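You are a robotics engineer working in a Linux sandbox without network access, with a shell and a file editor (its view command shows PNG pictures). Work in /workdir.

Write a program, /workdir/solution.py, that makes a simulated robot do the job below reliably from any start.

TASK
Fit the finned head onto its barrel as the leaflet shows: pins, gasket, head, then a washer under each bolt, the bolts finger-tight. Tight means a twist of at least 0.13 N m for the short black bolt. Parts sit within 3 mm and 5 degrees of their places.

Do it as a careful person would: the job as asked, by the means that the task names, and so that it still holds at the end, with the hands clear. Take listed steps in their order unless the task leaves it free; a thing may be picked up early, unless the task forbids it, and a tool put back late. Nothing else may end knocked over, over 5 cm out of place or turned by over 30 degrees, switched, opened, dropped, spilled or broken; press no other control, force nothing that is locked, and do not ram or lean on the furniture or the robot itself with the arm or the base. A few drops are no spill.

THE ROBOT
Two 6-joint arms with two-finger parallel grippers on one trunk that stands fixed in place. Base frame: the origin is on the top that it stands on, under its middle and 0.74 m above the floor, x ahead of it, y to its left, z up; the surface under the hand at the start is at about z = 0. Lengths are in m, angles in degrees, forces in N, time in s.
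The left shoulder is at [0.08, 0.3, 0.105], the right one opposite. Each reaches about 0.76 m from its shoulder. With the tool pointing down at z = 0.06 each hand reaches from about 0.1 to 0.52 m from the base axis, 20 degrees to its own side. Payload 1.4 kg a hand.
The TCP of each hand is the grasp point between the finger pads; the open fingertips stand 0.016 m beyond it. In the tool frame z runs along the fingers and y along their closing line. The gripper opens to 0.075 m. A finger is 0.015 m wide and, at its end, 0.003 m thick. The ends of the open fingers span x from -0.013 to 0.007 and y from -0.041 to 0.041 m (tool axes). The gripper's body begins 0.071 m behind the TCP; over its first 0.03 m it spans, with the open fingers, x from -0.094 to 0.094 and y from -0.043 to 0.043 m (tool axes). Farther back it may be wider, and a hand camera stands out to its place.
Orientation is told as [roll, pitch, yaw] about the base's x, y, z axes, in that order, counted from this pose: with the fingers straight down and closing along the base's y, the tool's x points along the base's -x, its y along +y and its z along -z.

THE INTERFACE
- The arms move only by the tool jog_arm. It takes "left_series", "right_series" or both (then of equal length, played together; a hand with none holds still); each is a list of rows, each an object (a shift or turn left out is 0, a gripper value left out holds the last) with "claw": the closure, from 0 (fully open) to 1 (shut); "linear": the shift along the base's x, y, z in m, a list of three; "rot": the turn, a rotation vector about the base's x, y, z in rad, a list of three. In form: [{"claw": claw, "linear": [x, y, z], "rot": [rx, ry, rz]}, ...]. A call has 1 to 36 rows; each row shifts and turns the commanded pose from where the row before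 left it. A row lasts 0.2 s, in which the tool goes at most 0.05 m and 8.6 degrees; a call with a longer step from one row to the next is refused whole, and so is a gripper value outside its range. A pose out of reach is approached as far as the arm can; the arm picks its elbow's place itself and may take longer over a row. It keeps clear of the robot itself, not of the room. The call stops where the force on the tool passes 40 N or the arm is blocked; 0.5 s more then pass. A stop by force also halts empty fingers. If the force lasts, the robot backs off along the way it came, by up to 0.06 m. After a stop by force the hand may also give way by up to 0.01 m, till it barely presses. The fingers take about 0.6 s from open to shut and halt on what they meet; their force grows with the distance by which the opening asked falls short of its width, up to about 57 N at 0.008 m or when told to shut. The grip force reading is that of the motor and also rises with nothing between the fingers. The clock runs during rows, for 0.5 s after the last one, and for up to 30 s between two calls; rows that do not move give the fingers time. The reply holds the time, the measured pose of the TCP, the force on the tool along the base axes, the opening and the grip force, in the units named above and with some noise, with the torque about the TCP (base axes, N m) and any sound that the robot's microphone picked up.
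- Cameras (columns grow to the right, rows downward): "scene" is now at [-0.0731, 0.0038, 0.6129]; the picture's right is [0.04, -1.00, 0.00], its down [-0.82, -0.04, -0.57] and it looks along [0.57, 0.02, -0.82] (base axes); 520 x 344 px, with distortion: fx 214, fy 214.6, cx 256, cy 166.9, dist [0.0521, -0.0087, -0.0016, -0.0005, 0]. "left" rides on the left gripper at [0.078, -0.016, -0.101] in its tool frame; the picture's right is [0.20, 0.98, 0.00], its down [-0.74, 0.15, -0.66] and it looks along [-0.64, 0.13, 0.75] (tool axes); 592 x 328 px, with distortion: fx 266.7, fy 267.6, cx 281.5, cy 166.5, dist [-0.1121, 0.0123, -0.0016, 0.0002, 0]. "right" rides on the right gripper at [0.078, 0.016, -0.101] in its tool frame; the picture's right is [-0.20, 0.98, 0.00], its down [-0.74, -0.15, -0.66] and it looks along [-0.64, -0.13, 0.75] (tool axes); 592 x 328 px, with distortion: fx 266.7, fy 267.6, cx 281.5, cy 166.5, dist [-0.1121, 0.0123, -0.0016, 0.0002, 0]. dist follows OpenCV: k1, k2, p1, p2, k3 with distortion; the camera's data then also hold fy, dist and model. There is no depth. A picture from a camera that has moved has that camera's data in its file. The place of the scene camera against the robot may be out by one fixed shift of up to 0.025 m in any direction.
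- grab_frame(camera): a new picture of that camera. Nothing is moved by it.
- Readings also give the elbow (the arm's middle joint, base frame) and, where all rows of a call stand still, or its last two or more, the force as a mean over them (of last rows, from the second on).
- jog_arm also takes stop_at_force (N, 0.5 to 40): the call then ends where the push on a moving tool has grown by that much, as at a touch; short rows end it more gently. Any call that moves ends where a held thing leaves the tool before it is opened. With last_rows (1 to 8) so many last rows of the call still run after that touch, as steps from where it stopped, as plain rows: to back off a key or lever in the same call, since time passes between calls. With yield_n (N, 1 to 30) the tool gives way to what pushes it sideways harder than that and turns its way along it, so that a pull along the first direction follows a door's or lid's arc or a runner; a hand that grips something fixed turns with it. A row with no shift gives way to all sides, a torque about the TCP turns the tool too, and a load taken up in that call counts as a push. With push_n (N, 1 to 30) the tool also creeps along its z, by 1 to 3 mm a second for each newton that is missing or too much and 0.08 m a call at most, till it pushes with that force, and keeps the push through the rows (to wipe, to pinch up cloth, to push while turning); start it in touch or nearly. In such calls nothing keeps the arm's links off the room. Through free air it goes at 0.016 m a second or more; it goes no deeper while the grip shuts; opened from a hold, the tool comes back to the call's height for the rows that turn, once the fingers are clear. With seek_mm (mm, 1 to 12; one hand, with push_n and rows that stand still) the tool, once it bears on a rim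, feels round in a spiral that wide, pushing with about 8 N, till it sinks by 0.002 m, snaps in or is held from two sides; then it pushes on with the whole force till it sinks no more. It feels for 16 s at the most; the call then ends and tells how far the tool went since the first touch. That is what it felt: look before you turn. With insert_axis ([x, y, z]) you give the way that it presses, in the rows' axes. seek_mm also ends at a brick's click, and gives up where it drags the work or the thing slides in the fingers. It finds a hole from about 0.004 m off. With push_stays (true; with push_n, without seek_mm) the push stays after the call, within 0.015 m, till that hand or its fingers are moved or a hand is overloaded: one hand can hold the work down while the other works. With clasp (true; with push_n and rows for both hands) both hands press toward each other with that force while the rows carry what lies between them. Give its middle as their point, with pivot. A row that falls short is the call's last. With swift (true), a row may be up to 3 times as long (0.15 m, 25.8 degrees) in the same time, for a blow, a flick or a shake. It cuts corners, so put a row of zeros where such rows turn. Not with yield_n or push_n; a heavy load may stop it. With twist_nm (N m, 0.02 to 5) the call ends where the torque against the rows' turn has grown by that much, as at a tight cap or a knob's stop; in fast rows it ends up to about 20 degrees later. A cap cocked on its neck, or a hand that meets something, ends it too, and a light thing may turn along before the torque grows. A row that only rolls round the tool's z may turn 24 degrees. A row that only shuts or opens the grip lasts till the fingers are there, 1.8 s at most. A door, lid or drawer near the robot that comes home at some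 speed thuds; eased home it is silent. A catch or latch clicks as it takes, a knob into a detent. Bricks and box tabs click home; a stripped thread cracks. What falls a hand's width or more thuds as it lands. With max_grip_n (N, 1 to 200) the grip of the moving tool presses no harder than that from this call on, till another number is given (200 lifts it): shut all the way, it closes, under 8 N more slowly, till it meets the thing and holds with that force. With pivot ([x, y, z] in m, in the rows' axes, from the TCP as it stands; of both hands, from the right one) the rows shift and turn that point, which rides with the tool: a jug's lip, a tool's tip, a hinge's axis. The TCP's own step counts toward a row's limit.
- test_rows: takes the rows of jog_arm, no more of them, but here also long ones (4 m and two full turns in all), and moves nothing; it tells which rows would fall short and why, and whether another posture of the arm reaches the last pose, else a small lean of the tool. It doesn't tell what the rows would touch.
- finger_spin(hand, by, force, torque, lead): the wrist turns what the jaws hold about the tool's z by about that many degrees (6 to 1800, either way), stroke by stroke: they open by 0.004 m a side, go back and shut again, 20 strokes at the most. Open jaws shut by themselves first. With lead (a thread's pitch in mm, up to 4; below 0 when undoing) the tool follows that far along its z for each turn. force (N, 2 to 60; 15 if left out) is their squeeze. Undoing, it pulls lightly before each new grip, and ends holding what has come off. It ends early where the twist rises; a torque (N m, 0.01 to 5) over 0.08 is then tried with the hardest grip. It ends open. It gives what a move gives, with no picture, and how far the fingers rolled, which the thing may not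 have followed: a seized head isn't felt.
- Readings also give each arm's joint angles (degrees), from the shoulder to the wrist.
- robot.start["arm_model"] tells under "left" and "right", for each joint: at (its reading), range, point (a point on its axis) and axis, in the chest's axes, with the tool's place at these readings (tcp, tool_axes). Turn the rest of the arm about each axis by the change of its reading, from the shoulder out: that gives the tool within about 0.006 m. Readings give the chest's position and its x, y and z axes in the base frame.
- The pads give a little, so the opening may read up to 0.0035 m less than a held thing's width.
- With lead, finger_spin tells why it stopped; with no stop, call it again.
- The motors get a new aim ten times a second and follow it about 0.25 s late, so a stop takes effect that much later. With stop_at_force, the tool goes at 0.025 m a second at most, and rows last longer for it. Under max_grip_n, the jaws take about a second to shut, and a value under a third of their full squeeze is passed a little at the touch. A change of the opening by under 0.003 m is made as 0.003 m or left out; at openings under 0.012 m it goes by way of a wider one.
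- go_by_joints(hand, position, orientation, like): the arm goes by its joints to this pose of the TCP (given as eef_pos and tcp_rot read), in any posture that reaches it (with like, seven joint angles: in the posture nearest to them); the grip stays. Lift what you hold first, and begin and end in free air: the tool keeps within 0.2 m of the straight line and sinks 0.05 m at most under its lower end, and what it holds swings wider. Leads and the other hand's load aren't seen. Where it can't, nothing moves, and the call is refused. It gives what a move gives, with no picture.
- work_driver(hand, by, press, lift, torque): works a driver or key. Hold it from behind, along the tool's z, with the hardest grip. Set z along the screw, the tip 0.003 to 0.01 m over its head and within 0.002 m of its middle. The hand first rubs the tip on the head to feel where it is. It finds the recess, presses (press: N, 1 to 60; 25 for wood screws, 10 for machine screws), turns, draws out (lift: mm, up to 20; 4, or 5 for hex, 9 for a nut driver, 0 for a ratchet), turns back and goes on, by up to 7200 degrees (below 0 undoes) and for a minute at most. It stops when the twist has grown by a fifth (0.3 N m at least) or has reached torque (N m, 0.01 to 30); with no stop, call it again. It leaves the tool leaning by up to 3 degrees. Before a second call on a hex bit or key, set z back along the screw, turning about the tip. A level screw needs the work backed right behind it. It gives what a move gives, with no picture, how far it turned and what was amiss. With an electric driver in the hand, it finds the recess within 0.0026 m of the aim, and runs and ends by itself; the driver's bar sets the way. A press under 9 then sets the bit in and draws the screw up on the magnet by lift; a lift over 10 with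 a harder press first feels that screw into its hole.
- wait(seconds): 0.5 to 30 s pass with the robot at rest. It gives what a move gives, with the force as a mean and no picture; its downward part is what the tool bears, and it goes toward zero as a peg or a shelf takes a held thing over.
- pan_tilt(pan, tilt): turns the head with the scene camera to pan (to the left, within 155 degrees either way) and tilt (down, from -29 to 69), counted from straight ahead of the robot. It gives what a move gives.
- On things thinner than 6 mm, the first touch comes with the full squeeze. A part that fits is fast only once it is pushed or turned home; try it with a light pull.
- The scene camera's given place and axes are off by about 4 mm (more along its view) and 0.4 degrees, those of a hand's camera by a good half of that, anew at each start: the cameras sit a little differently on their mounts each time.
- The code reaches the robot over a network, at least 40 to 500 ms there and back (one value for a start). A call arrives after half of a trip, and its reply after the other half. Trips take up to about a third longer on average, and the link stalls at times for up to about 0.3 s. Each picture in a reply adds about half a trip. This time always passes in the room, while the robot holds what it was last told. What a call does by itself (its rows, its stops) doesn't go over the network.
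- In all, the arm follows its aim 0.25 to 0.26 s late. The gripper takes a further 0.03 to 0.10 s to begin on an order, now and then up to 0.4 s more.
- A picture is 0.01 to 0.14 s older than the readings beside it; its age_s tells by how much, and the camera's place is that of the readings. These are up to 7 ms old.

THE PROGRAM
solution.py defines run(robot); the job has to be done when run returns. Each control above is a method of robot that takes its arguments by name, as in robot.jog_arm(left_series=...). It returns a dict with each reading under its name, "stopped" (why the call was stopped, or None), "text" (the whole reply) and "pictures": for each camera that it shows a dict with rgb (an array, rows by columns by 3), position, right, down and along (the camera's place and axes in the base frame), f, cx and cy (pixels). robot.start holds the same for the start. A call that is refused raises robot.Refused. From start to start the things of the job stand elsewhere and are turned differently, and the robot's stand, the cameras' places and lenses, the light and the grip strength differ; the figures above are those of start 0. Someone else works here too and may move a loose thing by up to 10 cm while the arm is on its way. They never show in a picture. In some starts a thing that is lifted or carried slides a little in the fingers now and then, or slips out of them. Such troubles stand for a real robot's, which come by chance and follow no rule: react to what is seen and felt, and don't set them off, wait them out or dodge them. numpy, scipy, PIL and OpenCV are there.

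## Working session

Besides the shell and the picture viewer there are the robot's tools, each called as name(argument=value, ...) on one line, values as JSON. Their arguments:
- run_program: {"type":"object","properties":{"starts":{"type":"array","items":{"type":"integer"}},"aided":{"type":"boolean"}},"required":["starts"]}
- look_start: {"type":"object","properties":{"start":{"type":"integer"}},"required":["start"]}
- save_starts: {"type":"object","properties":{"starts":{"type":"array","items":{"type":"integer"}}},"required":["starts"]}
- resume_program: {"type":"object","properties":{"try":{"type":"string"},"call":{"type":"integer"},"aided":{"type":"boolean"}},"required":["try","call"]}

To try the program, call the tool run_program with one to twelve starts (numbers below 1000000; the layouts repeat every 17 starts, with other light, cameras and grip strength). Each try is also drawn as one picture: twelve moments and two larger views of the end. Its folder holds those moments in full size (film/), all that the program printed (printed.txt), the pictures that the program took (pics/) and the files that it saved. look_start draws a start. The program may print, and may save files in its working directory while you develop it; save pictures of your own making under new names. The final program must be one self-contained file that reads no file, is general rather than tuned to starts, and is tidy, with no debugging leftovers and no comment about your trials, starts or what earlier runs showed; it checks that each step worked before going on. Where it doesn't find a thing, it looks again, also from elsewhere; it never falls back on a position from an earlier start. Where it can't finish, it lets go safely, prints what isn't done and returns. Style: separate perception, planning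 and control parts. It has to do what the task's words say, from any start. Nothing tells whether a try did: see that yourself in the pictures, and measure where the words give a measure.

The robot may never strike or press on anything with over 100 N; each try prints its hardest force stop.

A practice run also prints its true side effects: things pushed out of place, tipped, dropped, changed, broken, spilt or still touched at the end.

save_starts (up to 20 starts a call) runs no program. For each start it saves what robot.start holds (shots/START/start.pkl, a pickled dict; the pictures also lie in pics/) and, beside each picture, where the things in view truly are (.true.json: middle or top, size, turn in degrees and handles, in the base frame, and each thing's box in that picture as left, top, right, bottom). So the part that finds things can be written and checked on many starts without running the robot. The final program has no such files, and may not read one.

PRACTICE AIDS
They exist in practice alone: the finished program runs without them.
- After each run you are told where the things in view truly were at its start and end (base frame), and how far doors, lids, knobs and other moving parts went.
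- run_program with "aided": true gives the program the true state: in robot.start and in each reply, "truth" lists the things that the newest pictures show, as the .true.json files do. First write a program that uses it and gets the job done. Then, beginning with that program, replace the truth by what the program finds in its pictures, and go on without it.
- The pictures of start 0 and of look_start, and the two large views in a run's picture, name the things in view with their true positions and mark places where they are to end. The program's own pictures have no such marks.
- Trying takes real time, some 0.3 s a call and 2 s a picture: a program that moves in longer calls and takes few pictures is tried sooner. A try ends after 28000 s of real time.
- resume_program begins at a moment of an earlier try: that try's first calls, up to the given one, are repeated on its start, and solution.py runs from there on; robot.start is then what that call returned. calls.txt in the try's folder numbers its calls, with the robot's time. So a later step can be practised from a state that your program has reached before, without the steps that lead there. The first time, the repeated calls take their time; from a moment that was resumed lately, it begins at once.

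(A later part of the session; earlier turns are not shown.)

```bash
cd /workdir/dev; ls; wc -l m/*.py; cat m/i_job.py
```

```text
base0.py
bench_20.pkl
bench_21.pkl
bench_24.pkl
bench_25.pkl
bench_27.pkl
bench_29.pkl
bench_30.pkl
bench_32.pkl
bench_33.pkl
build.sh
e1.py
e2.py
e3.py
e4.py
e5.py
ed.py
f1.py
f2.py
f3.py
f4.py
fake.py
fing.pkl
fitkin.py
fitmodel.py
fm2.py
fr1.py
fr2.py
fr3.py
g1.py
g2.py
g3.py
g4.py
g5.py
g6.py
g7.py
g8.py
g9.py
harness.py
kin.py
l10.py
l11.py
l12.py
l13.py
l14.py
l15.py
l2.py
l3.py
l4.py
l5.py
l6.py
l7.py
l8.py
l9.py
lay.py
lib.py
m
mont.py
order.txt
p1.py
p2.py
prep.py
res.sh
show.sh
sum.sh
sv_20.pkl
sv_21.pkl
sv_24.pkl
sv_25.pkl
sv_27.pkl
sv_29.pkl
sv_30.pkl
sv_32.pkl
sv_33.pkl
t1.py
t2.py
v1.py
vis0.py
x1.py
x10.py
x11.py
x12.py
x2.py
x3.py
x4.py
x5.py
x6.py
x7.py
x8.py
x9.py
xlib.py
xr.py
   115 m/a_geom.py
   228 m/b_parts.py
   125 m/c_kin.py
   254 m/d_vision.py
   117 m/e_calib.py
    79 m/e_find.py
    64 m/e_held.py
   196 m/e_small.py
   180 m/f_grip.py
   165 m/f_plan.py
   235 m/g_arm.py
   301 m/h_work.py
   464 m/i_job.py
  2523 total


# ---------------------------------------------------------------- control: the job

GRIP_FORCE = {"pin": 35, "gasket": 35, "head": 200, "washer": 22, "bolt": 45}
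# How many millimetres from its mark a part may be when it is lowered, and where else it is tried if it doesn't go in.
AIM_SLACK = {"pin": 0.6, "gasket": 0.5, "head": 0.5, "washer": 0.6, "bolt": 0.6}
OTHER_AIMS = np.array([(0, 0), (0, 0), (1.3, 0), (-1.3, 0), (0, 1.3), (0, -1.3)]) * MM
EMPTY_WIDTH, SPIN_GRIP = 0.004, 25
# The twist that proves a bolt tight in spite of the joints' friction, and the turn by which its thread is used up.
TIGHT_TWIST, USUAL_TURN = 0.3, 1750


class Job(Workplace):
    """Fits the parts one by one, and checks each."""

    def __init__(self, robot):
        super().__init__(robot)
        self.last_seen, self.failed, self.taken_from, self.watching_from = {}, [], None, None
        self.turned = [0] * len(BOLT_HOLES)

    # -- taking a part

    def is_on_stack(self, part):
        return np.all(np.abs(place(inv(self.bench["barrel"].pose), part.middle)) < (0.065, 0.06, 0.075))

    def plan(self, name, seat):
        """The loose part that is easiest to bring to a seat, and the plan for it."""
        if not self.bench.all(name):
            self.search_for(name, self.last_seen.get(name, self.bench["gasket board" if name == "pin" else "bolt board"].pose[:3, 3]))
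        goal, plans = self.bench["barrel"].pose @ seat, []
        for part in [part for part in self.bench.all(name) if self.is_on_stack(part)] or self.bench.all(name):
            planners = [GripPlanner(arm, name, goal, self.obstacles(arm, [part], PARKED), self.failed)
                        for arm in self.nearer_first(part.pose[:3, 3])]
            plans.append((part, planners))
        best, limit = None, 25
        for kind in ("transfer", "detour"):
            for part, planners in plans:
                for planner in planners:
                    plan = planner.transfer(part.pose, limit) if kind == "transfer" else planner.detour(part.pose, planners, limit)
                    if plan:
                        best, limit = (part, plan), plan.cost - 0.3
        if best is None:
            raise Trouble(f"no grip reaches the {name}")
        say('PLAN', name, best[1].arm.side, 'cost %.1f' % best[1].cost, 'detour' * best[1].is_detour, 'at', best[0].middle * 1e3, 'tilt %.0f -> %.0f' % tuple(np.arcsin(-(p @ best[1].grip.pose)[2, 0]) / DEG for p in (best[1].start, best[1].goal)))  # DEV
        return best

    def look_again(self, part, pictures):
        """Where pictures from close by show a loose part to be now, or None."""
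        if part.name in FRONTS:
            shape, leeway = self.bench.shape(part), spread(4, 1.5)
            fit = track(pictures, part.pose, shape, leeway, (8, 6, 4, 3, 2, 2))
            fit = fit if fit.score > 0.7 else locate(pictures[-1], [part.pose], shape, 40)
            say('   look', part.name, 'score %.2f shown %.2f' % (fit.score, fit.shown), untwist(inv(part.pose) @ fit.pose) / U6)  # DEV
            return fit.pose if fit.score > 0.6 and fit.shown > 0.25 else None
        finder, barrel = PartFinder(part.name, pictures, self.bench, self.is_on_stack(part)), self.bench["barrel"]
        others = [other for other in self.bench.all(part.name) if other is not part]
        others += [Thing(other.name, barrel.pose @ other.pose) for other in barrel.fitted if other.name == part.name]
        found = [finder.fit(part.pose, 0.15)] + finder.find(part.middle, 0.021, 8)
        found = max((new for new in found if not any(overlap(new, other) for other in others)), key=lambda new: new.trust, default=None)
        say('   look', part.name, 'trust %.2f' % found.trust, (found.middle - part.middle) * 1e3, dev_miss(found))  # DEV
        return found.pose if found and found.trust > 0.5 else None

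    def lose(self, part, place_seen):
        """Notes that a part isn't where it was taken to be."""
        if part.name in FRONTS:
            self.find_again(part)
        else:
            self.bench.things.remove(part)
            self.bench.disproved.append(part)
            self.last_seen[part.name] = place_seen

    def approach(self, part, plan):
        """Brings the open hand round a part, looking twice on the way; tells whether the plan still holds."""
        arm, grip, pictures = plan.arm, plan.grip, []
        landmarks = [thing for thing in self.bench.all(*LANDMARKS[:1 if self.is_on_stack(part) else None]) if thing is not part]
        self.go(arm, arm.kin.solve(shift(0, 0, HOVER) @ plan.start @ grip.pose, 0.5), width=max(grip.opening, 0.045))
        for height in (0.022, 0):
            pictures.append(self.aligned_picture(arm, landmarks)[0])
            pose = self.look_again(part, pictures)
            if pose is None:
                self.withdraw(arm)
                self.lose(part, part.middle)
                return False
            part.pose = pose
            start = min(like_poses(part.name, pose), key=lambda p: norm(p - plan.start))
            change, plan.start = gap(plan.start, start), start
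            if height and (norm(change[:3]) > 0.005 or norm(change[3:]) > 10 * DEG):
                return False
            hand = start @ grip.pose
            if height:
                arm.slide(shift(0, 0, height) @ hand, 0.3, width=grip.opening)
            else:
                arm.settle(shift(0, 0, arm.pose[2, 3] - hand[2, 3]) @ hand, slack=1.2, height_slack=4, twist_slack=3, rounds=4)
                arm.slide(hand)
                arm.settle(hand, slack=1.0, height_slack=0.9, twist_slack=3, rounds=4)
                say('   at grip', gap(hand, arm.pose) / U6, 'F', arm.force)  # DEV
        return True

    def take(self, part, plan):
        arm, grip = plan.arm, plan.grip
        arm.grip(0, GRIP_FORCE[part.name])
        say('   gripped', arm.width)  # DEV
        if not grip.width - 0.004 < arm.width < grip.width + 0.005:
            arm.grip(grip.opening)
            self.failed.append(plan)
            raise Trouble(f"the fingers didn't close on the {part.name} as planned")
        self.bench.things.remove(part)
        self.calibration.forget(part)
        self.last_seen[part.name] = part.middle
        offset = place(inv(arm.pose) @ plan.start @ grip.pose, PINCH) - PINCH
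        plan.held = part.pose = shift(offset[0], 0, offset[2]) @ inv(grip.pose)
        arm.part, self.taken_from = part, plan.start
        arm.rise(HOVER)
        self.check_hold(arm)

    @staticmethod
    def check_hold(arm):
        if arm.width < EMPTY_WIDTH:
            raise Trouble(f"the {arm.part.name} has slipped out of the fingers")

    @staticmethod
    def let_go(arm, opening, height=0.0):
        part, arm.part = arm.part, None
        part.pose = arm.pose @ part.pose
        arm.rest()
        arm.grip(opening)
        if height:
            arm.rise(height)
        return part

    def set_down(self, arm, hand, opening):
        """Carries the part in hand to where it rests when the hand has a certain pose, and lets go of it."""
        self.go(arm, arm.kin.solve(shift(0, 0, HOVER) @ hand, 0))
        self.check_hold(arm)
        self.aligned_picture(arm, self.bench.all(*LANDMARKS), [block.corners() for block in arm.part.blocks(arm.pose)])
        arm.slide(shift(0, 0, 0.006) @ hand)
        arm.settle(shift(0, 0, 0.006) @ hand, slack=1.5, rounds=3)
        arm.lower(0.009)
        return self.let_go(arm, opening, HOVER)

    def lay_down(self, plan):
        """Lays the part in hand on the free spot of a detour."""
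        part = self.set_down(plan.arm, plan.goal @ inv(plan.held), plan.grip.opening)
        part.pose = shift(*(part.middle - Thing(part.name, plan.goal).middle)[:2]) @ plan.goal
        self.bench.things.append(part)

    def fetch(self, name, seat):
        """Takes a part in hand in such a way that it can be fitted; gives the plan."""
        for _ in range(8):
            part, plan = self.plan(name, seat)
            if self.approach(part, plan):
                self.take(part, plan)
                if not plan.is_detour:
                    return plan
                self.lay_down(plan)
        raise Trouble(f"no hold was got on a {name}")

    # -- fitting it

    def post_watcher(self, arm, hand):
        """Sets the other arm's camera where it will see the part in hand over the stack, across this hand's own view."""
        watcher, part = arm.partner, arm.part
        postures = [arm.kin.solve(shift(0, 0, up) @ hand, 0) for up in (0, 0.025)]
        marks = place(hand @ part.pose, SHAPES[part.name](Z)[::8, :3] if part.name in FRONTS else CORES[part.name][:3])
        own_eye, here = place(hand, arm.kin.mount[:3, 3]), watcher.kin.true(watcher.q) @ watcher.kin.mount

        def liking(camera):
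            rays = unit((marks.mean(0) - [camera[:3, 3], own_eye]) * (1, 1, 0))
            return (part.name not in FRONTS) * abs(np.cross(*rays)[2]) + 0.12 * np.allclose(camera, here)

        def allowed(q):
            return all(min(self.apart(watcher, q, other_q), self.apart(arm, other_q, q)) > 0.022 for other_q in postures)
        hulls = arm.hulls() + [block.corners() for block in part.blocks(arm.pose)]
        cover = arm_blocks(arm.kin, postures[0], arm.width) + self.bench.blocks()
        self.view_stack(watcher, marks, cover, hulls, liking, allowed)
        self.watching_from = watcher.q

    def stack_pictures(self, arm, part):
        """The picture that a hand takes of a part over the stack, and the other hand's if that is watching."""
        watcher, hulls = arm.partner, [block.corners() for block in part.blocks()]
        pictures = [arm.picture() if part.name in FRONTS else self.aligned_picture(arm, [self.bench["barrel"]], hulls)[0]]
        if self.watching_from is not None and np.abs(watcher.q - self.watching_from).max() < 1:
            body = [block.corners() for block in arm_blocks(arm.kin, arm.q, arm.width)[4:6]]
            pictures.append(watcher.picture().without(arm.hulls() + body))
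        return pictures

    def measure(self, plan, fit_part=True):
        """Sets the hand's pose right by the stack, and finds how the part sits in the hand."""
        arm, part = plan.arm, plan.arm.part
        self.check_hold(arm)
        pictures = self.stack_pictures(arm, Thing(part.name, arm.pose @ part.pose))
        if not fit_part:
            return
        shape, first = self.bench.shape(Thing(part.name, arm.pose @ plan.held)), pictures[:1 if part.name in FRONTS else 2]
        fit = fit_in_hand(first, arm.pose, plan.held, shape)
        if fit.score < 0.6:
            slipped = fit_slipped(first, arm.pose, plan.held, shape)
            say('   slipped?', 'support %.2f -> %.2f' % (fit.support, slipped.support), untwist(inv(plan.held) @ slipped.pose) / U6)  # DEV
            if slipped.support > fit.support + 0.12:
                fit, plan.held = slipped, slipped.pose
        if part.name in FRONTS:
            if fit.score < 0.5:
                raise Trouble(f"the {part.name} isn't seen in the hand")
            say('   own fit %.2f %.2f' % (fit.score, fit.shown), untwist(inv(plan.held) @ fit.pose) / U6)  # DEV
            plan.held = fit.pose
            fit = track(pictures[-1:], arm.pose @ fit.pose, shape, spread(1.5, 0.4), (4, 3, 2, 2))
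            fit.pose = inv(arm.pose) @ fit.pose
        part.pose = fit.pose if fit.score > 0.5 else plan.held
        say('   measure', part.name, 'score %.2f shown %.2f' % (fit.score, fit.shown), untwist(inv(plan.held) @ fit.pose) / U6, dev_miss(Thing(part.name, arm.pose @ part.pose)))  # DEV

    def line_up(self, plan, mark):
        """Brings the part to a mark over its seat, by what the cameras see."""
        arm, part = plan.arm, plan.arm.part
        slack = AIM_SLACK[part.name]
        for _ in range(5):
            arm.settle(mark @ inv(part.pose), part.pose[:3, 3], slack, 1.2, 0.45 if part.name in FRONTS else 6)
            self.measure(plan, fit_part=part.name != "pin")
            miss = gap(arm.pose @ part.pose, mark) / spread(1, 1)
            say('   miss', miss, dev_miss(Thing(part.name, arm.pose @ part.pose)))  # DEV
            if norm(miss[:2]) < slack + 0.15 and abs(miss[2]) < 2 and norm(miss[3:5]) < 2 and (part.name not in FRONTS or abs(miss[5]) < 0.6):
                return

    def fit_in(self, plan):
        """Carries the part in hand to its seat, lowers it in and lets go."""
        arm, part = plan.arm, plan.arm.part
        entry, release = FITTING[part.name]

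        def hand(height):
            return shift(0, 0, height) @ plan.goal @ inv(part.pose)

        def height():
            return (arm.pose @ part.pose - plan.goal)[2, 3]

        def is_in():
            return height() < max(release + 0.0035, entry - 0.009)
        self.watching_from = None
        if part.name != "washer":
            self.post_watcher(arm, hand(entry + 0.004))
        self.go(arm, arm.kin.solve(hand(entry + 0.022), 0), speed=0.5 if part.name == "head" else 0.7)
        for aside in OTHER_AIMS[:{"pin": 2, "bolt": 1}.get(part.name)]:
            self.measure(plan)
            arm.slide(hand(entry + 0.0045))
            self.line_up(plan, plan.goal @ shift(*aside, entry + 0.0035))
            if part.name == "washer":
                return self.let_go(arm, plan.grip.opening, 0.04)
            arm.lower(height() - max(release, entry - 0.014) + 0.0035)
            say('   lowered to %.1f' % (height() * 1e3), 'F', arm.force, (arm.pose @ part.pose - plan.goal)[:2, 3] * 1e3, arm.width)  # DEV
            for _ in range(2):
                if part.name not in FRONTS and not is_in():
                    arm.feel_for_hole()
                    say('   sought to %.1f' % (height() * 1e3), (arm.pose @ part.pose - plan.goal)[:2, 3] * 1e3, arm.width)  # DEV
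            if is_in():
                if height() > release + 0.0035:
                    arm.rise(release - height())
                return self.let_go(arm, plan.grip.opening, 0.04)
            arm.rise(entry + 0.022 - height())
        raise Trouble(f"the {part.name} doesn't go in")

    def seat_pictures(self, part, goal):
        """Pictures of a small part's seat from two sides."""
        marks, cover = place(goal, CORES[part.name]), self.bench.blocks([part])
        marks = marks[np.min([block.distance(marks) for block in cover], 0) > 0]
        arm, pictures = self.nearer_first(goal[:3, 3])[0], []

        def liking(camera):
            return sum(2 * min(norm((camera - picture.pose)[:3, 3]) / 0.15, 1) for picture in pictures)
        self.park(arm.partner)
        for _ in range(2):
            pictures.append(self.view_stack(arm, marks, cover, liking=liking))
        return pictures

    def inspect(self, arm, part, goal):
        """The pose of a part that an arm has just set on its seat, or None; in doubt it is looked at from elsewhere."""
        pictures = self.stack_pictures(arm, Thing(part.name, goal))
        pose = find_on_stack(pictures[-1:] if part.name in FRONTS else pictures, part.name, goal)
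        if part.name in FRONTS or is_seated(part.name, pose, goal):
            return pose
        return find_on_stack(self.seat_pictures(part, goal), part.name, goal)

    # -- mishaps

    def withdraw(self, arm):
        """Lifts a hand clear of what is round it."""
        for _ in range(3):
            if self.room(arm).round_all(arm.q) > 0.012:
                return
            try:
                arm.rise(0.03)
            except Trouble:
                arm.travel([Room.lifted(arm.q, 5)])

    def put_away(self, arm):
        """Sets the part in hand down: a large one where it was taken from, a small one on a free spot."""
        part, hands = arm.part, [self.taken_from @ inv(arm.part.pose)]
        if part.name not in FRONTS:
            hands = []
            for spot, _ in GripPlanner(arm, part.name, None, self.obstacles(arm)).free_spots():
                hand = turn(2, azimuth(arm.kin, spot) - azimuth(arm.kin, arm.pose[:3, 3])) @ arm.pose
                points = np.vstack([*(block.corners() for block in part.blocks(hand)), place(hand, FINGER_EDGE)])
                hands.append(shift(*spot - np.r_[place(hand, PINCH)[:2], points[:, 2].min()]) @ hand)
        hand = next((hand for hand in hands if arm.kin.solve(hand, 2) is not None), None)
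        if hand is None:
            raise Trouble(f"there is no place to put the {part.name} down")
        self.bench.things.append(self.set_down(arm, hand, arm.width + 0.012))

    def recover(self):
        """Frees the hands after a mishap."""
        for arm in self.arms:
            if arm.part and arm.width < EMPTY_WIDTH:
                part = self.let_go(arm, 0.02)
                self.withdraw(arm)
                self.bench.things.append(part)
                self.lose(part, (self.last_seen[part.name] + part.middle) / 2)
            elif not arm.part and arm.is_shut:
                arm.grip(arm.width + 0.012)
            self.withdraw(arm)
            if arm.part:
                self.put_away(arm)

    def fitted(self, name, hole):
        return min((part for part in self.bench["barrel"].fitted if part.name == name),
                   key=lambda part: norm((part.pose - SEATS[name][hole])[:3, 3]))

    def aim_for(self, name, hole):
        """Where a part is brought down: a bolt has to pass its washer, which may lie a little aside."""
        aside = (self.fitted("washer", hole).pose - SEATS[name][hole])[:2, 3] if name == "bolt" else np.zeros(2)
        return shift(*aside / 2) @ SEATS[name][hole]

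    def accept(self, part, hole, pose):
        """Counts a loose part as fitted if it has been seen on its seat, else notes where it is; tells which."""
        barrel, seat = self.bench["barrel"], SEATS[part.name][hole]
        if not is_seated(part.name, pose, barrel.pose @ seat):
            part.pose = part.pose if pose is None else pose
            return False
        self.bench.things.remove(part)
        aside = (inv(barrel.pose @ seat) @ pose)[:2, 3] * (part.name == "washer")
        barrel.fitted.append(Thing(part.name, shift(*aside) @ seat))
        return True

    def check_washer(self, hole):
        """Sets a washer right again if a bolt has pushed it aside."""
        barrel, washer = self.bench["barrel"], self.fitted("washer", hole)
        barrel.fitted.remove(washer)
        washer.pose, goal = barrel.pose @ washer.pose, barrel.pose @ SEATS["washer"][hole]
        self.bench.things.append(washer)
        if not self.accept(washer, hole, find_on_stack(self.seat_pictures(washer, goal), "washer", goal)):
            self.persist(self.fit_part, "washer", hole, tries=4)

    def fit_part(self, name, hole):
        """Makes one try at fitting a part."""
        if name == "bolt" and self.failed and not any(map(self.is_on_stack, self.bench.all(name))):
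            self.check_washer(hole)
        plan = self.fetch(name, self.aim_for(name, hole))
        self.failed.append(plan)
        part = self.fit_in(plan)
        self.bench.things.append(part)
        if not self.accept(part, hole, self.inspect(plan.arm, part, self.bench["barrel"].pose @ SEATS[name][hole])):
            raise Trouble(f"the {name} isn't on its seat")
        self.failed = []

    # -- turning the bolts

    def plan_strokes(self, bolt, top):
        """The arm that turns a bolt best, its hand's lean, and the headings at which each stroke begins and ends."""
        barrel = self.bench["barrel"]
        barrel.fitted.remove(bolt)
        plans = [(*spinning(arm.kin, self.obstacles(arm, other_at=PARKED), top), arm) for arm in self.arms]
        barrel.fitted.append(bolt)
        cost, *strokes, arm = min(plans, key=lambda plan: plan[0])
        if not strokes:
            raise Failure("no arm can turn a bolt")
        say('SPIN', arm.side, 'cost %.1f' % cost, strokes[0], strokes[1] - strokes[2])  # DEV
        return arm, *strokes

    def tighten(self, hole):
        """Turns a bolt down stroke by stroke; near the end of its thread, each stroke feels for the twist."""
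        barrel, bolt = self.bench["barrel"], self.fitted("bolt", hole)
        tight = shift(0, 0, -LOOSE_BOLT_RISE) @ SEATS["bolt"][hole]
        top = place(barrel.pose @ tight, BOLT_LENGTH * Z)
        arm, lean, first, last = self.plan_strokes(bolt, top)

        def hand(heading, up=0.0):
            return spin_pose(top + Z * (up + max(LOOSE_BOLT_RISE - self.turned[hole] / 360 * THREAD_LEAD, 0)), heading, lean)

        def stroke(step):
            return [arm.solve(hand(heading)) for heading in np.linspace(first, last, round((first - last) / step) + 1)]
        self.park(arm.partner)
        self.go(arm, arm.kin.solve(hand(first, 0.03), 0), width=SPIN_OPENING)
        self.aligned_picture(arm, [barrel])
        arm.slide(hand(first))
        near_end = self.turned[hole] > 0
        while True:
            arm.settle(hand(first), slack=2.5, height_slack=2, twist_slack=8, rounds=3)
            if not near_end:
                arm.sweep(stroke(15), 0, SPIN_GRIP)
            elif self.feels_tight(arm, stroke(6)):
                break
            self.turned[hole] += first - last
            say('   stroke', '%.0f' % self.turned[hole], 'w', arm.width, 'Tz', arm.torque[2], (place(arm.pose, PINCH) - place(hand(last), PINCH)) * 1e3, 'F', arm.force)  # DEV
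            if not 0.013 < arm.width < 0.022:
                raise Trouble("the fingers don't hold the bolt's head")
            if self.turned[hole] > 2 * USUAL_TURN:
                self.turned[hole] = 0
                raise Trouble("a bolt doesn't get tight")
            near_end = arm.torque[2] > 0.6 * TIGHT_TWIST or self.turned[hole] > USUAL_TURN
            arm.sweep(stroke(15)[::-1], SPIN_OPENING)
        arm.grip(SPIN_OPENING)
        arm.rise(0.04)
        bolt.pose = tight
        pose = find_on_stack(self.stack_pictures(arm, Thing("bolt", barrel.pose @ tight)), "bolt", barrel.pose @ tight)
        if pose is not None and (pose - barrel.pose @ tight)[2, 3] > 0.003:
            raise Trouble("a bolt is stuck before it is down")

    @staticmethod
    def feels_tight(arm, way):
        """Turns a bolt in small steps with a firm grip; tells whether the twist rises as at a tight bolt."""
        arm.grip(0, GRIP_FORCE["bolt"])
        for last, q in zip(way, way[1:]):
            arm.run([arm.dragging(q, q - last)] * 2)
            say('      twist', arm.torque[2], arm.width)  # DEV
            if arm.torque[2] > TIGHT_TWIST and 0.013 < arm.width < 0.022:
                arm.rest()
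                return True
        return False

    # -- the whole job

    def persist(self, step, *arguments, tries=3):
        """Tries a step till it works."""
        for attempt in range(tries):
            try:
                if attempt:
                    self.recover()
                return step(*arguments)
            except (Trouble, self.robot.Refused) as trouble:
                print(f"trying again, because {trouble}")
                dev_retry(True)  # DEV
        raise Failure("it went wrong again and again")

    def clear_hands(self):
        """Lets go of all, and takes the hands out of the way."""
        self.recover()
        for arm in self.arms:
            self.park(arm)


def run(robot):
    job = Job(robot)
    steps = [("look at the hands", job.look_at_hands), ("find the parts", lambda: job.persist(job.survey))]
    steps += [(f"fit {name} {hole + 1}", functools.partial(job.persist, job.fit_part, name, hole, tries=8))
              for name in ("pin", "gasket", "head", "washer", "bolt") for hole in range(len(SEATS[name]))]
    steps += [(f"tighten bolt {hole + 1}", functools.partial(job.persist, job.tighten, hole)) for hole in (0, 2, 1, 3)]
    try:
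        while steps:
            steps[0][1]()
            steps.pop(0)
    except (Failure, Trouble) as failure:
        print(f"giving up, because {failure}")
    try:
        job.persist(job.clear_hands)
    except Failure:
        steps.append(("clear the hands", None))
    print("not done: " + ", ".join(name for name, _ in steps) if steps else "the job is done")
```

```bash
cd /workdir/dev; cat m/g_arm.py; cat harness.py; cat sum.sh res.sh show.sh build.sh
```

```text
# ---------------------------------------------------------------- control: one arm

OPEN_WIDTH = 0.075
# By how many degrees a joint trails its aim: at no load, and for each N m of load.
FRICTION, FRICTION_PER_LOAD = np.array([0.33, 0.34, 0.3, 0.55, 0.53, 0.58]), np.array([0, 0.11, 0.1, 0.28, 0.5, 0])
DROOP = np.array([0, 0.15, 0.2, 0.07, 0, 0])
GIVE = np.array([0.72, 0.7, 0.76, 3.5, 6.0, 4.0])     # degrees for each N m
WEIGHTS = {"pin": 0.15, "gasket": 1.0, "head": 5.5, "washer": 0.1, "bolt": 0.35}
KICK_GAIN = np.array([0.6, 0.6, 0.63, 0.7, 0.62, 0.45])


class Arm:
    """Moves one arm, whose soft joints stick and lag, and takes its camera's pictures."""

    def __init__(self, robot, side):
        self.robot, self.side = robot, side
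        self.kin = Kinematics(side)
        self.reading, self.play = None, np.zeros(6)
        self.note(robot.start)
        self.aim, self.aim_known = self.reading.copy(), False
        self.extra_kick = np.zeros((2, 6))
        self.fix, self.lens = np.eye(4), None
        self.part, self.partner, self.is_shut = None, None, False

    def note(self, reply):
        """Takes in a reply's readings; the rounded joint angles are sharpened by the hand's pose."""
        def value(name):
            return np.array(reply[f"{self.side}_{name}"], float)

        q = np.delete(value("joint angles"), 2)
        read = frame(Rotation.from_euler("xyz", value("tcp_rot"), degrees=True).as_matrix(), value("eef_pos"))
        weight = 1 / spread(0.05, 0.04)
        rows = np.vstack([self.kin.slopes(q) * weight[:, None], np.eye(6) / 0.04])
        misses = gap(self.kin.nominal(q), read @ FINGERS_DOWN) * weight
        q = q + np.linalg.lstsq(rows, np.r_[misses, np.zeros(6)], rcond=None)[0]
        if self.reading is not None:
            self.play = np.clip(self.play - (q - self.reading), -BACKLASH, BACKLASH)
        self.reading, self.reply = q, reply
        self.width, self.force, self.torque = float(value("gripper_width")), value("wrist_force"), value("wrist_torque")
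        return reply

    @property
    def q(self):
        return self.reading + self.play

    @property
    def pose(self):
        """The hand's pose, with what the last picture has shown to be amiss in this posture."""
        return self.fix @ self.kin.true(self.q)

    def solve(self, pose, margin=0.5):
        q = self.kin.solve(inv(self.fix) @ pose, margin)
        if q is None:
            raise Trouble("a pose is out of the arm's reach")
        return q

    def hulls(self):
        return [place(self.pose, hull) for hull in hand_hulls(self.width)]

    def picture(self, data=None):
        picture = Picture(data or self.robot.grab_frame(camera=self.side)["pictures"][self.side])
        picture.pose, picture.kin, picture.q = self.pose @ self.kin.mount, self.kin, self.q
        picture.hidden = picture.cover(self.hulls())
        self.lens = picture
        return picture

    # -- the joints' aim

    def load(self, q):
        """The torques from the weight of the part in hand, whose pose counts from the hand's."""
        if self.part is None:
            return np.zeros(6)
        frames = self.kin.links(q)
        return WEIGHTS[self.part.name] * self.kin.levers(frames, place(frames[-1] @ self.part.pose, 0.018 * Z))

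    def band(self, q):
        """How far each joint's aim must lead it before it moves."""
        return FRICTION + FRICTION_PER_LOAD * np.abs(self.kin.torques(q) + self.load(q))

    def holding(self, q):
        """The aim at which the joints rest at q with nothing to spare on either side."""
        return q - DROOP - GIVE * self.load(q) + (self.extra_kick[0] - self.extra_kick[1]) / 2

    def dragging(self, q, step):
        return self.holding(q) + self.band(q) * np.clip(step / 0.3, -1, 1)

    def lose_aims(self):
        """Notes that a stop has set the aims of both arms to where they stood."""
        for arm in (self, self.partner):
            arm.aim, arm.aim_known = arm.holding(arm.reading), False

    def regain_aim(self):
        """Sets the aim afresh after a call that has changed it in a way of its own."""
        if not self.aim_known:
            self.extra_kick[:] = 0
            self.aim = np.clip(self.holding(self.reading), LOWER + 1, UPPER - 1)
            pose = self.kin.nominal(self.aim)
            angles = Rotation.from_matrix((pose @ FINGERS_DOWN)[:3, :3]).as_euler("xyz", degrees=True)
            self.note(self.robot.go_by_joints(hand=self.side, position=list(pose[:3, 3]), orientation=list(angles),
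                                              like=list(np.insert(self.aim, 2, 0))))
            self.aim_known = True

    def rows_to(self, start, goal, speed):
        """Rows that carry the joints' aim evenly from start to goal."""
        count = 1
        while True:
            poses = [self.kin.nominal(start + (goal - start) * i / count) for i in range(count + 1)]
            steps = np.array([gap(a, b) for a, b in zip(poses, poses[1:])])
            excess = max(norm(steps[:, :3], axis=1).max() / 0.045, norm(steps[:, 3:], axis=1).max() / 0.14) / speed
            if excess <= 1:
                return [{"linear": list(s[:3]), "rot": list(s[3:])} for s in steps]
            count = max(count + 1, int(count * excess))

    def run(self, way, speed=1.0, width=None, **options):
        """Leads the joints' aim through waypoints; tells whether the arm was stopped on the way."""
        way = [np.clip(q, LOWER + 0.3, UPPER - 0.3) for q in way]
        speeds = np.broadcast_to(speed, len(way))
        rows = [row for a, b, v in zip([self.aim] + way, way, speeds) for row in self.rows_to(a, b, v)]
        if width is not None:
            self.is_shut = width == 0
            rows[0]["claw"] = float(np.clip(1 - width / OPEN_WIDTH, 0, 1))
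        self.aim = way[-1]
        for first in range(0, len(rows), 36):
            reply = self.note(self.robot.jog_arm(**{f"{self.side}_series": rows[first:first + 36]}, **options))
            if reply["stopped"] or "short by" in reply["text"]:
                self.lose_aims()
                return True
        return False

    # -- moves

    def travel(self, way, speed=0.8, width=None):
        """Goes through free air by joint waypoints."""
        self.regain_aim()
        self.extra_kick *= 0.5
        self.fix = np.eye(4)
        goal = way[-1]
        step = goal - ([self.reading] + way)[-2]
        slowing = goal - step * min(1, 3 / max(np.abs(step).max(), 1e-6))
        aims = [self.holding(q) for corner in way[:-1] for q in (corner, corner)]
        aims += [self.dragging(slowing, step)] + [self.dragging(goal, step)] * 4 + [self.holding(goal)]
        if self.run(aims, [speed] * (len(aims) - 5) + [0.2, 1, 1, 1, 1], width):
            raise Trouble("the arm was stopped on its way")

    def slide(self, goal, speed=0.2, **options):
        """Moves the hand straight to a pose."""
        self.regain_aim()
        start = self.pose
        step = gap(start, goal)
        way = [self.solve(shift(*step[:3] * share) @ turned_about(start, start[:3, 3], step[3:] * share))
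               for share in (0.25, 0.5, 0.75, 1)]
        steps = np.diff([self.q] + way, axis=0) * len(way)
        aims = [self.dragging(q, step) for q, step in zip(way, steps)]
        aims = [self.dragging(self.reading, steps[0])] + aims + [aims[-1]] * 2 + [self.holding(way[-1])]
        if self.run(aims, [1] + [speed] * len(way) + [1] * 3, **options):
            raise Trouble("the arm was stopped in a straight move")

    def rise(self, height):
        """Moves the hand straight up or down; at the edge of its reach, by the shoulder alone."""
        goal = shift(0, 0, height) @ self.pose
        if self.kin.solve(inv(self.fix) @ goal, 1) is None:
            self.lower(-height, 0.2)
        else:
            self.slide(goal)

    def nudge(self, step):
        """Kicks the joints on by small angles, and learns how hard each has to be kicked."""
        start, sign, side = self.reading, np.sign(step), (step < 0).astype(int)
        beyond = np.minimum(np.abs(step) / KICK_GAIN, np.abs(step) + 0.4) + self.extra_kick.mean(0)
        rest = self.holding(start + step)
        kick = self.holding(start) + sign * (1.1 * self.band(start) + beyond)
        rest[0] += sign[0] * 0.8 * FRICTION[0]
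        if self.run([kick, kick, rest, rest]):
            raise Trouble("the arm was stopped in a small move")
        short = (step - (self.reading - start)) * sign
        stuck = (short > 0.75 * np.abs(step)) & (step != 0)
        lesson = np.clip(short, -0.8, 0.8) + 0.08 * stuck
        self.extra_kick[side, range(6)] += lesson
        self.extra_kick[1 - side, range(6)] -= np.where(np.abs(lesson) > 0.35, 0.5 * lesson, 0)

    def settle(self, goal, at=PINCH, slack=0.5, height_slack=1.5, twist_slack=2.0, rounds=10):
        """Brings a point on the hand within so many millimetres of where a pose would have it."""
        for _ in range(rounds):
            miss = np.r_[place(goal, at) - place(self.pose, at), gap(self.pose, goal)[3:]] / spread(1, 1)
            if norm(miss[:2]) < slack and abs(miss[2]) < height_slack and abs(miss[5]) < twist_slack:
                return True
            slopes = self.kin.slopes(self.q, at) / spread(1, 1)[:, None]
            self.nudge(self.cheapest_step(slopes, miss, np.array([slack, slack, height_slack, 1.2, 1.2, twist_slack])))
        return False

    @staticmethod
    def cheapest_step(slopes, miss, slack):
        """The joint step that best cancels a miss, counting how unsurely each joint obeys."""
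        scatter = np.array([0.13, 0.16, 0.25, 0.14, 0.09, 0.1])
        slopes, miss = slopes / slack[:, None], miss / slack
        best = np.inf, None
        for used in map(np.array, itertools.product((False, True), repeat=6)):
            if used.any():
                step = np.zeros(6)
                step[used] = np.linalg.lstsq(slopes[:, used], miss, rcond=None)[0]
                unsure = scatter * used * np.clip(0.4 + 2 * np.abs(step), 0, 1.2)
                cost = norm(slopes @ step - miss) ** 2 + norm(slopes * unsure) ** 2
                best = min(best, (cost, step), key=lambda b: b[0])
        return best[1]

    def lower(self, depth, speed=0.06):
        """Lowers the hand by its shoulder alone, so that it keeps its course; it gives way softly."""
        self.regain_aim()
        step = np.array([0, -depth / self.kin.slopes(self.q, PINCH)[2, 1], 0, 0, 0, 0])
        aim = self.dragging(self.reading + step, step)
        return self.run([self.dragging(self.reading, step), aim, aim, aim], [1, speed, 1, 1])

    def feel_for_hole(self):
        """Presses lightly down and feels round till the part in hand sinks."""
        self.note(self.robot.jog_arm(**{f"{self.side}_series": [{}] * 4}, push_n=4, seek_mm=3, insert_axis=[0, 0, -1]))
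        self.lose_aims()

    def rest(self):
        """Stops pressing on whatever the hand touches."""
        self.regain_aim()
        self.run([self.holding(self.reading)] * 2)

    def grip(self, width, force=200):
        self.run([self.aim] * 4, width=width, max_grip_n=force)
        return self.width

    def sweep(self, way, width, force=200):
        """Opens or shuts the fingers, and then leads the joints briskly along a curved way."""
        self.regain_aim()
        steps = np.gradient(np.array(way), axis=0)
        aims = [self.dragging(q, step) for q, step in zip(way, steps)]
        if self.run([self.aim] + aims + [aims[-1], self.holding(way[-1])], 2.2, width, max_grip_n=force, swift=True):
            raise Trouble("the arm was stopped in a turn")


# ================================================================ dev harness
import sys, pickle, time, traceback
np.set_printoptions(precision=2, suppress=True, linewidth=220)
U6 = spread(1, 1)


class Logged:
    def __init__(s, robot, n0=0):
        s.__dict__.update(robot=robot, start=robot.start, Refused=robot.Refused, n=n0, truth=robot.start.get('truth'), t=0, job=None, f=open('log.pkl', 'wb'))
        pickle.dump(('start', {}, robot.start, {}), s.f)

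    def __getattr__(s, name):
        if name.startswith('__'): raise AttributeError(name)
        def call(**k):
            s.n += 1
            DEV['calls'] = DEV.get('calls', 0) + 1; assert DEV['calls'] < DEV.get('max_calls', 1400), 'too many calls'
            extra = {'n': s.n}
            if s.job is not None:
                for a in s.job.arms: extra[a.side] = (a.q.copy(), a.kin.flaws.copy(), a.width, a.aim.copy())
                extra['things'] = [(t.name, t.pose.copy(), [(p.name, p.pose.copy()) for p in t.fitted]) for t in s.job.bench.things]
            r = getattr(s.robot, name)(**k)
            pickle.dump((name, k, r, extra), s.f); s.f.flush()
            if r.get('truth'): s.truth = r['truth']
            s.t = r.get('time_s', s.t)
            if r.get('stopped'): print('   [stop]', s.n, name, r['stopped'])
            return r
        return call

    def __reduce__(s): return (int, (s.n,))


DEV = {}
def tr(name): return [o for o in DEV['robot'].truth or [] if name in o['name'] and 'yaw' in o]
def say(*a): print('[%d %.0fs c%.0f]' % (DEV['robot'].n, DEV['robot'].t, time.process_time()), *a, flush=True)


class DevPickler(pickle.Pickler):
    def persistent_id(s, o):
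        if isinstance(o, type) and globals().get(o.__name__) is o: return o.__name__


class DevUnpickler(pickle.Unpickler):
    def persistent_load(s, name): return globals()[name]


def checkpoint(job, name):
    job.arms[0].note(job.robot.wait(seconds=0.5))
    job.dev_truth = job.robot.truth
    DevPickler(open('ck_%s.pkl' % name, 'wb')).dump(job); say('CHECKPOINT', name, 'call', job.robot.n)


def dev_run(robot, make, body, resume=None):
    sys.stdout = open('out.txt', 'w'); t0 = time.time()
    if resume:
        job = DevUnpickler(open(resume, 'rb')).load(); lr = DEV['robot'] = Logged(robot, job.robot); job.robot = lr
        lr.truth = lr.truth or job.dev_truth
        for a in job.arms: a.robot = lr
        job.arms[0].partner, job.arms[1].partner = job.arms[::-1]; job.__dict__.setdefault('turned', [0] * 4)
        for a in job.arms: a.__dict__.setdefault('is_shut', False)
    else:
        lr = DEV['robot'] = Logged(robot); job = make(lr)
    lr.job = job
    try: body(job)
    except Exception: traceback.print_exc(file=sys.stdout)
    say('end; real %.0f s' % (time.time() - t0))


DEVN = {'pin': 'locating pin', 'washer': 'thick washer', 'bolt': 'short black bolt', 'head': 'finned cylinder head', 'gasket': 'copper head gasket'}
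def dev_miss(part):
    """believed minus true, in mm, with the barrel's own offset taken out"""
    r = DEV['robot']; T = [o for o in r.truth or [] if 'yaw' in o]
    for o in T:
        if o['name'] == 'finned cylinder barrel': DEV['barrel'] = o
    C = [o for o in T if o['name'] == DEVN[part.name]]
    if not C or 'barrel' not in DEV: return ''
    b = DEV['barrel']; W = upright(*b['centre'][:2], DECK_Z, b['yaw']); B = r.job.bench['barrel'].pose
    mid = place(part.pose, {'gasket': (0, -.011, -.001), 'head': (0, 0, .028)}[part.name]) if part.name in FRONTS else part.middle
    mid = place(W @ inv(B), mid) if norm((mid - B[:3, 3])[:2]) < 0.08 else mid + (W - B)[:3, 3]
    o = min(C, key=lambda o: norm(o['centre'] - mid))
    return '{vs true %s tilt %s}' % (((mid - o['centre']) * 1e3).round(1), o['tilt'])


def dev_retry(trace=False):
    if trace: print('   at', [(f.name, f.lineno) for f in traceback.extract_tb(sys.exc_info()[2])])
    DEV['retries'] = DEV.get('retries', 0) + 1
    assert DEV['retries'] <= DEV.get('allow', 4), 'too many retries'


STEPS = [(n, k) for n in ('pin', 'gasket', 'head', 'washer', 'bolt') for k in range(len(SEATS[n]))] + [('spin', k) for k in (0, 2, 1, 3)]
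def dev_steps(j, first=0, last=99):
    for i, (n, k) in list(enumerate(STEPS))[first:last]:
        say('=====', i, n, k)
        if n == 'spin': j.persist(j.tighten, k)
        else: j.persist(j.fit_part, n, k, tries=8)
        checkpoint(j, 's%d' % (i + 1))
#!/bin/bash
# sum.sh RUN [starts] : troubles only
cd /workdir/runs; R=$1; shift
for d in ${@:-$(ls -d ${R}_* | sed 's/.*start//')}; do f=${R}_start$d/out.txt; echo "-- $d: $(tail -1 $f | cut -c1-60)"
awk '/=====/{step=$(NF-1)" "$NF} /^\[[0-9]/{n=$1} /trying again|GAVE UP|Error|giving up|\[stop\].*(force|block|robot)/{print "  " n " " step ": " substr($0,1,130)} /^   at \[/{gsub(/[\[\]\047(),]/,""); print "       " substr($0,16,120)}' $f | sed 's/trying again, because//' | uniq | head -${N:-8}; done
#!/bin/bash
# res.sh RUN FIRST LAST [extra python]  -> builds a resume program, prints try and call
cd /workdir/dev
D=$(ls -d ../runs/$1* | head -1); N=$(basename $D)
cat > xr.py <<F


def body(j):
    DEV['allow'] = 1
    $4
    dev_steps(j, $2, $3)


def run(robot): dev_run(robot, Job, body, '/workdir/runs/$N/ck_s$2.pkl')
F
./build.sh xr.py; echo $N; grep "CHECKPOINT s$2 " $D/out.txt
#!/bin/bash
for r in "$@"; do cut -c1-200 /workdir/runs/$r*/out.txt | sed '/^Traceback/,/^\[/{/Trouble\|Error\|, in \|^\[/!d}' | sed 's/ c[0-9]*\]/]/; s/  */ /g'; done
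#!/bin/bash
cd /workdir/dev
cat $(for f in $(cat order.txt); do echo m/$f.py; done) harness.py "$@" > ../solution.py
python3 -c "import ast;ast.parse(open('/workdir/solution.py').read())"
```

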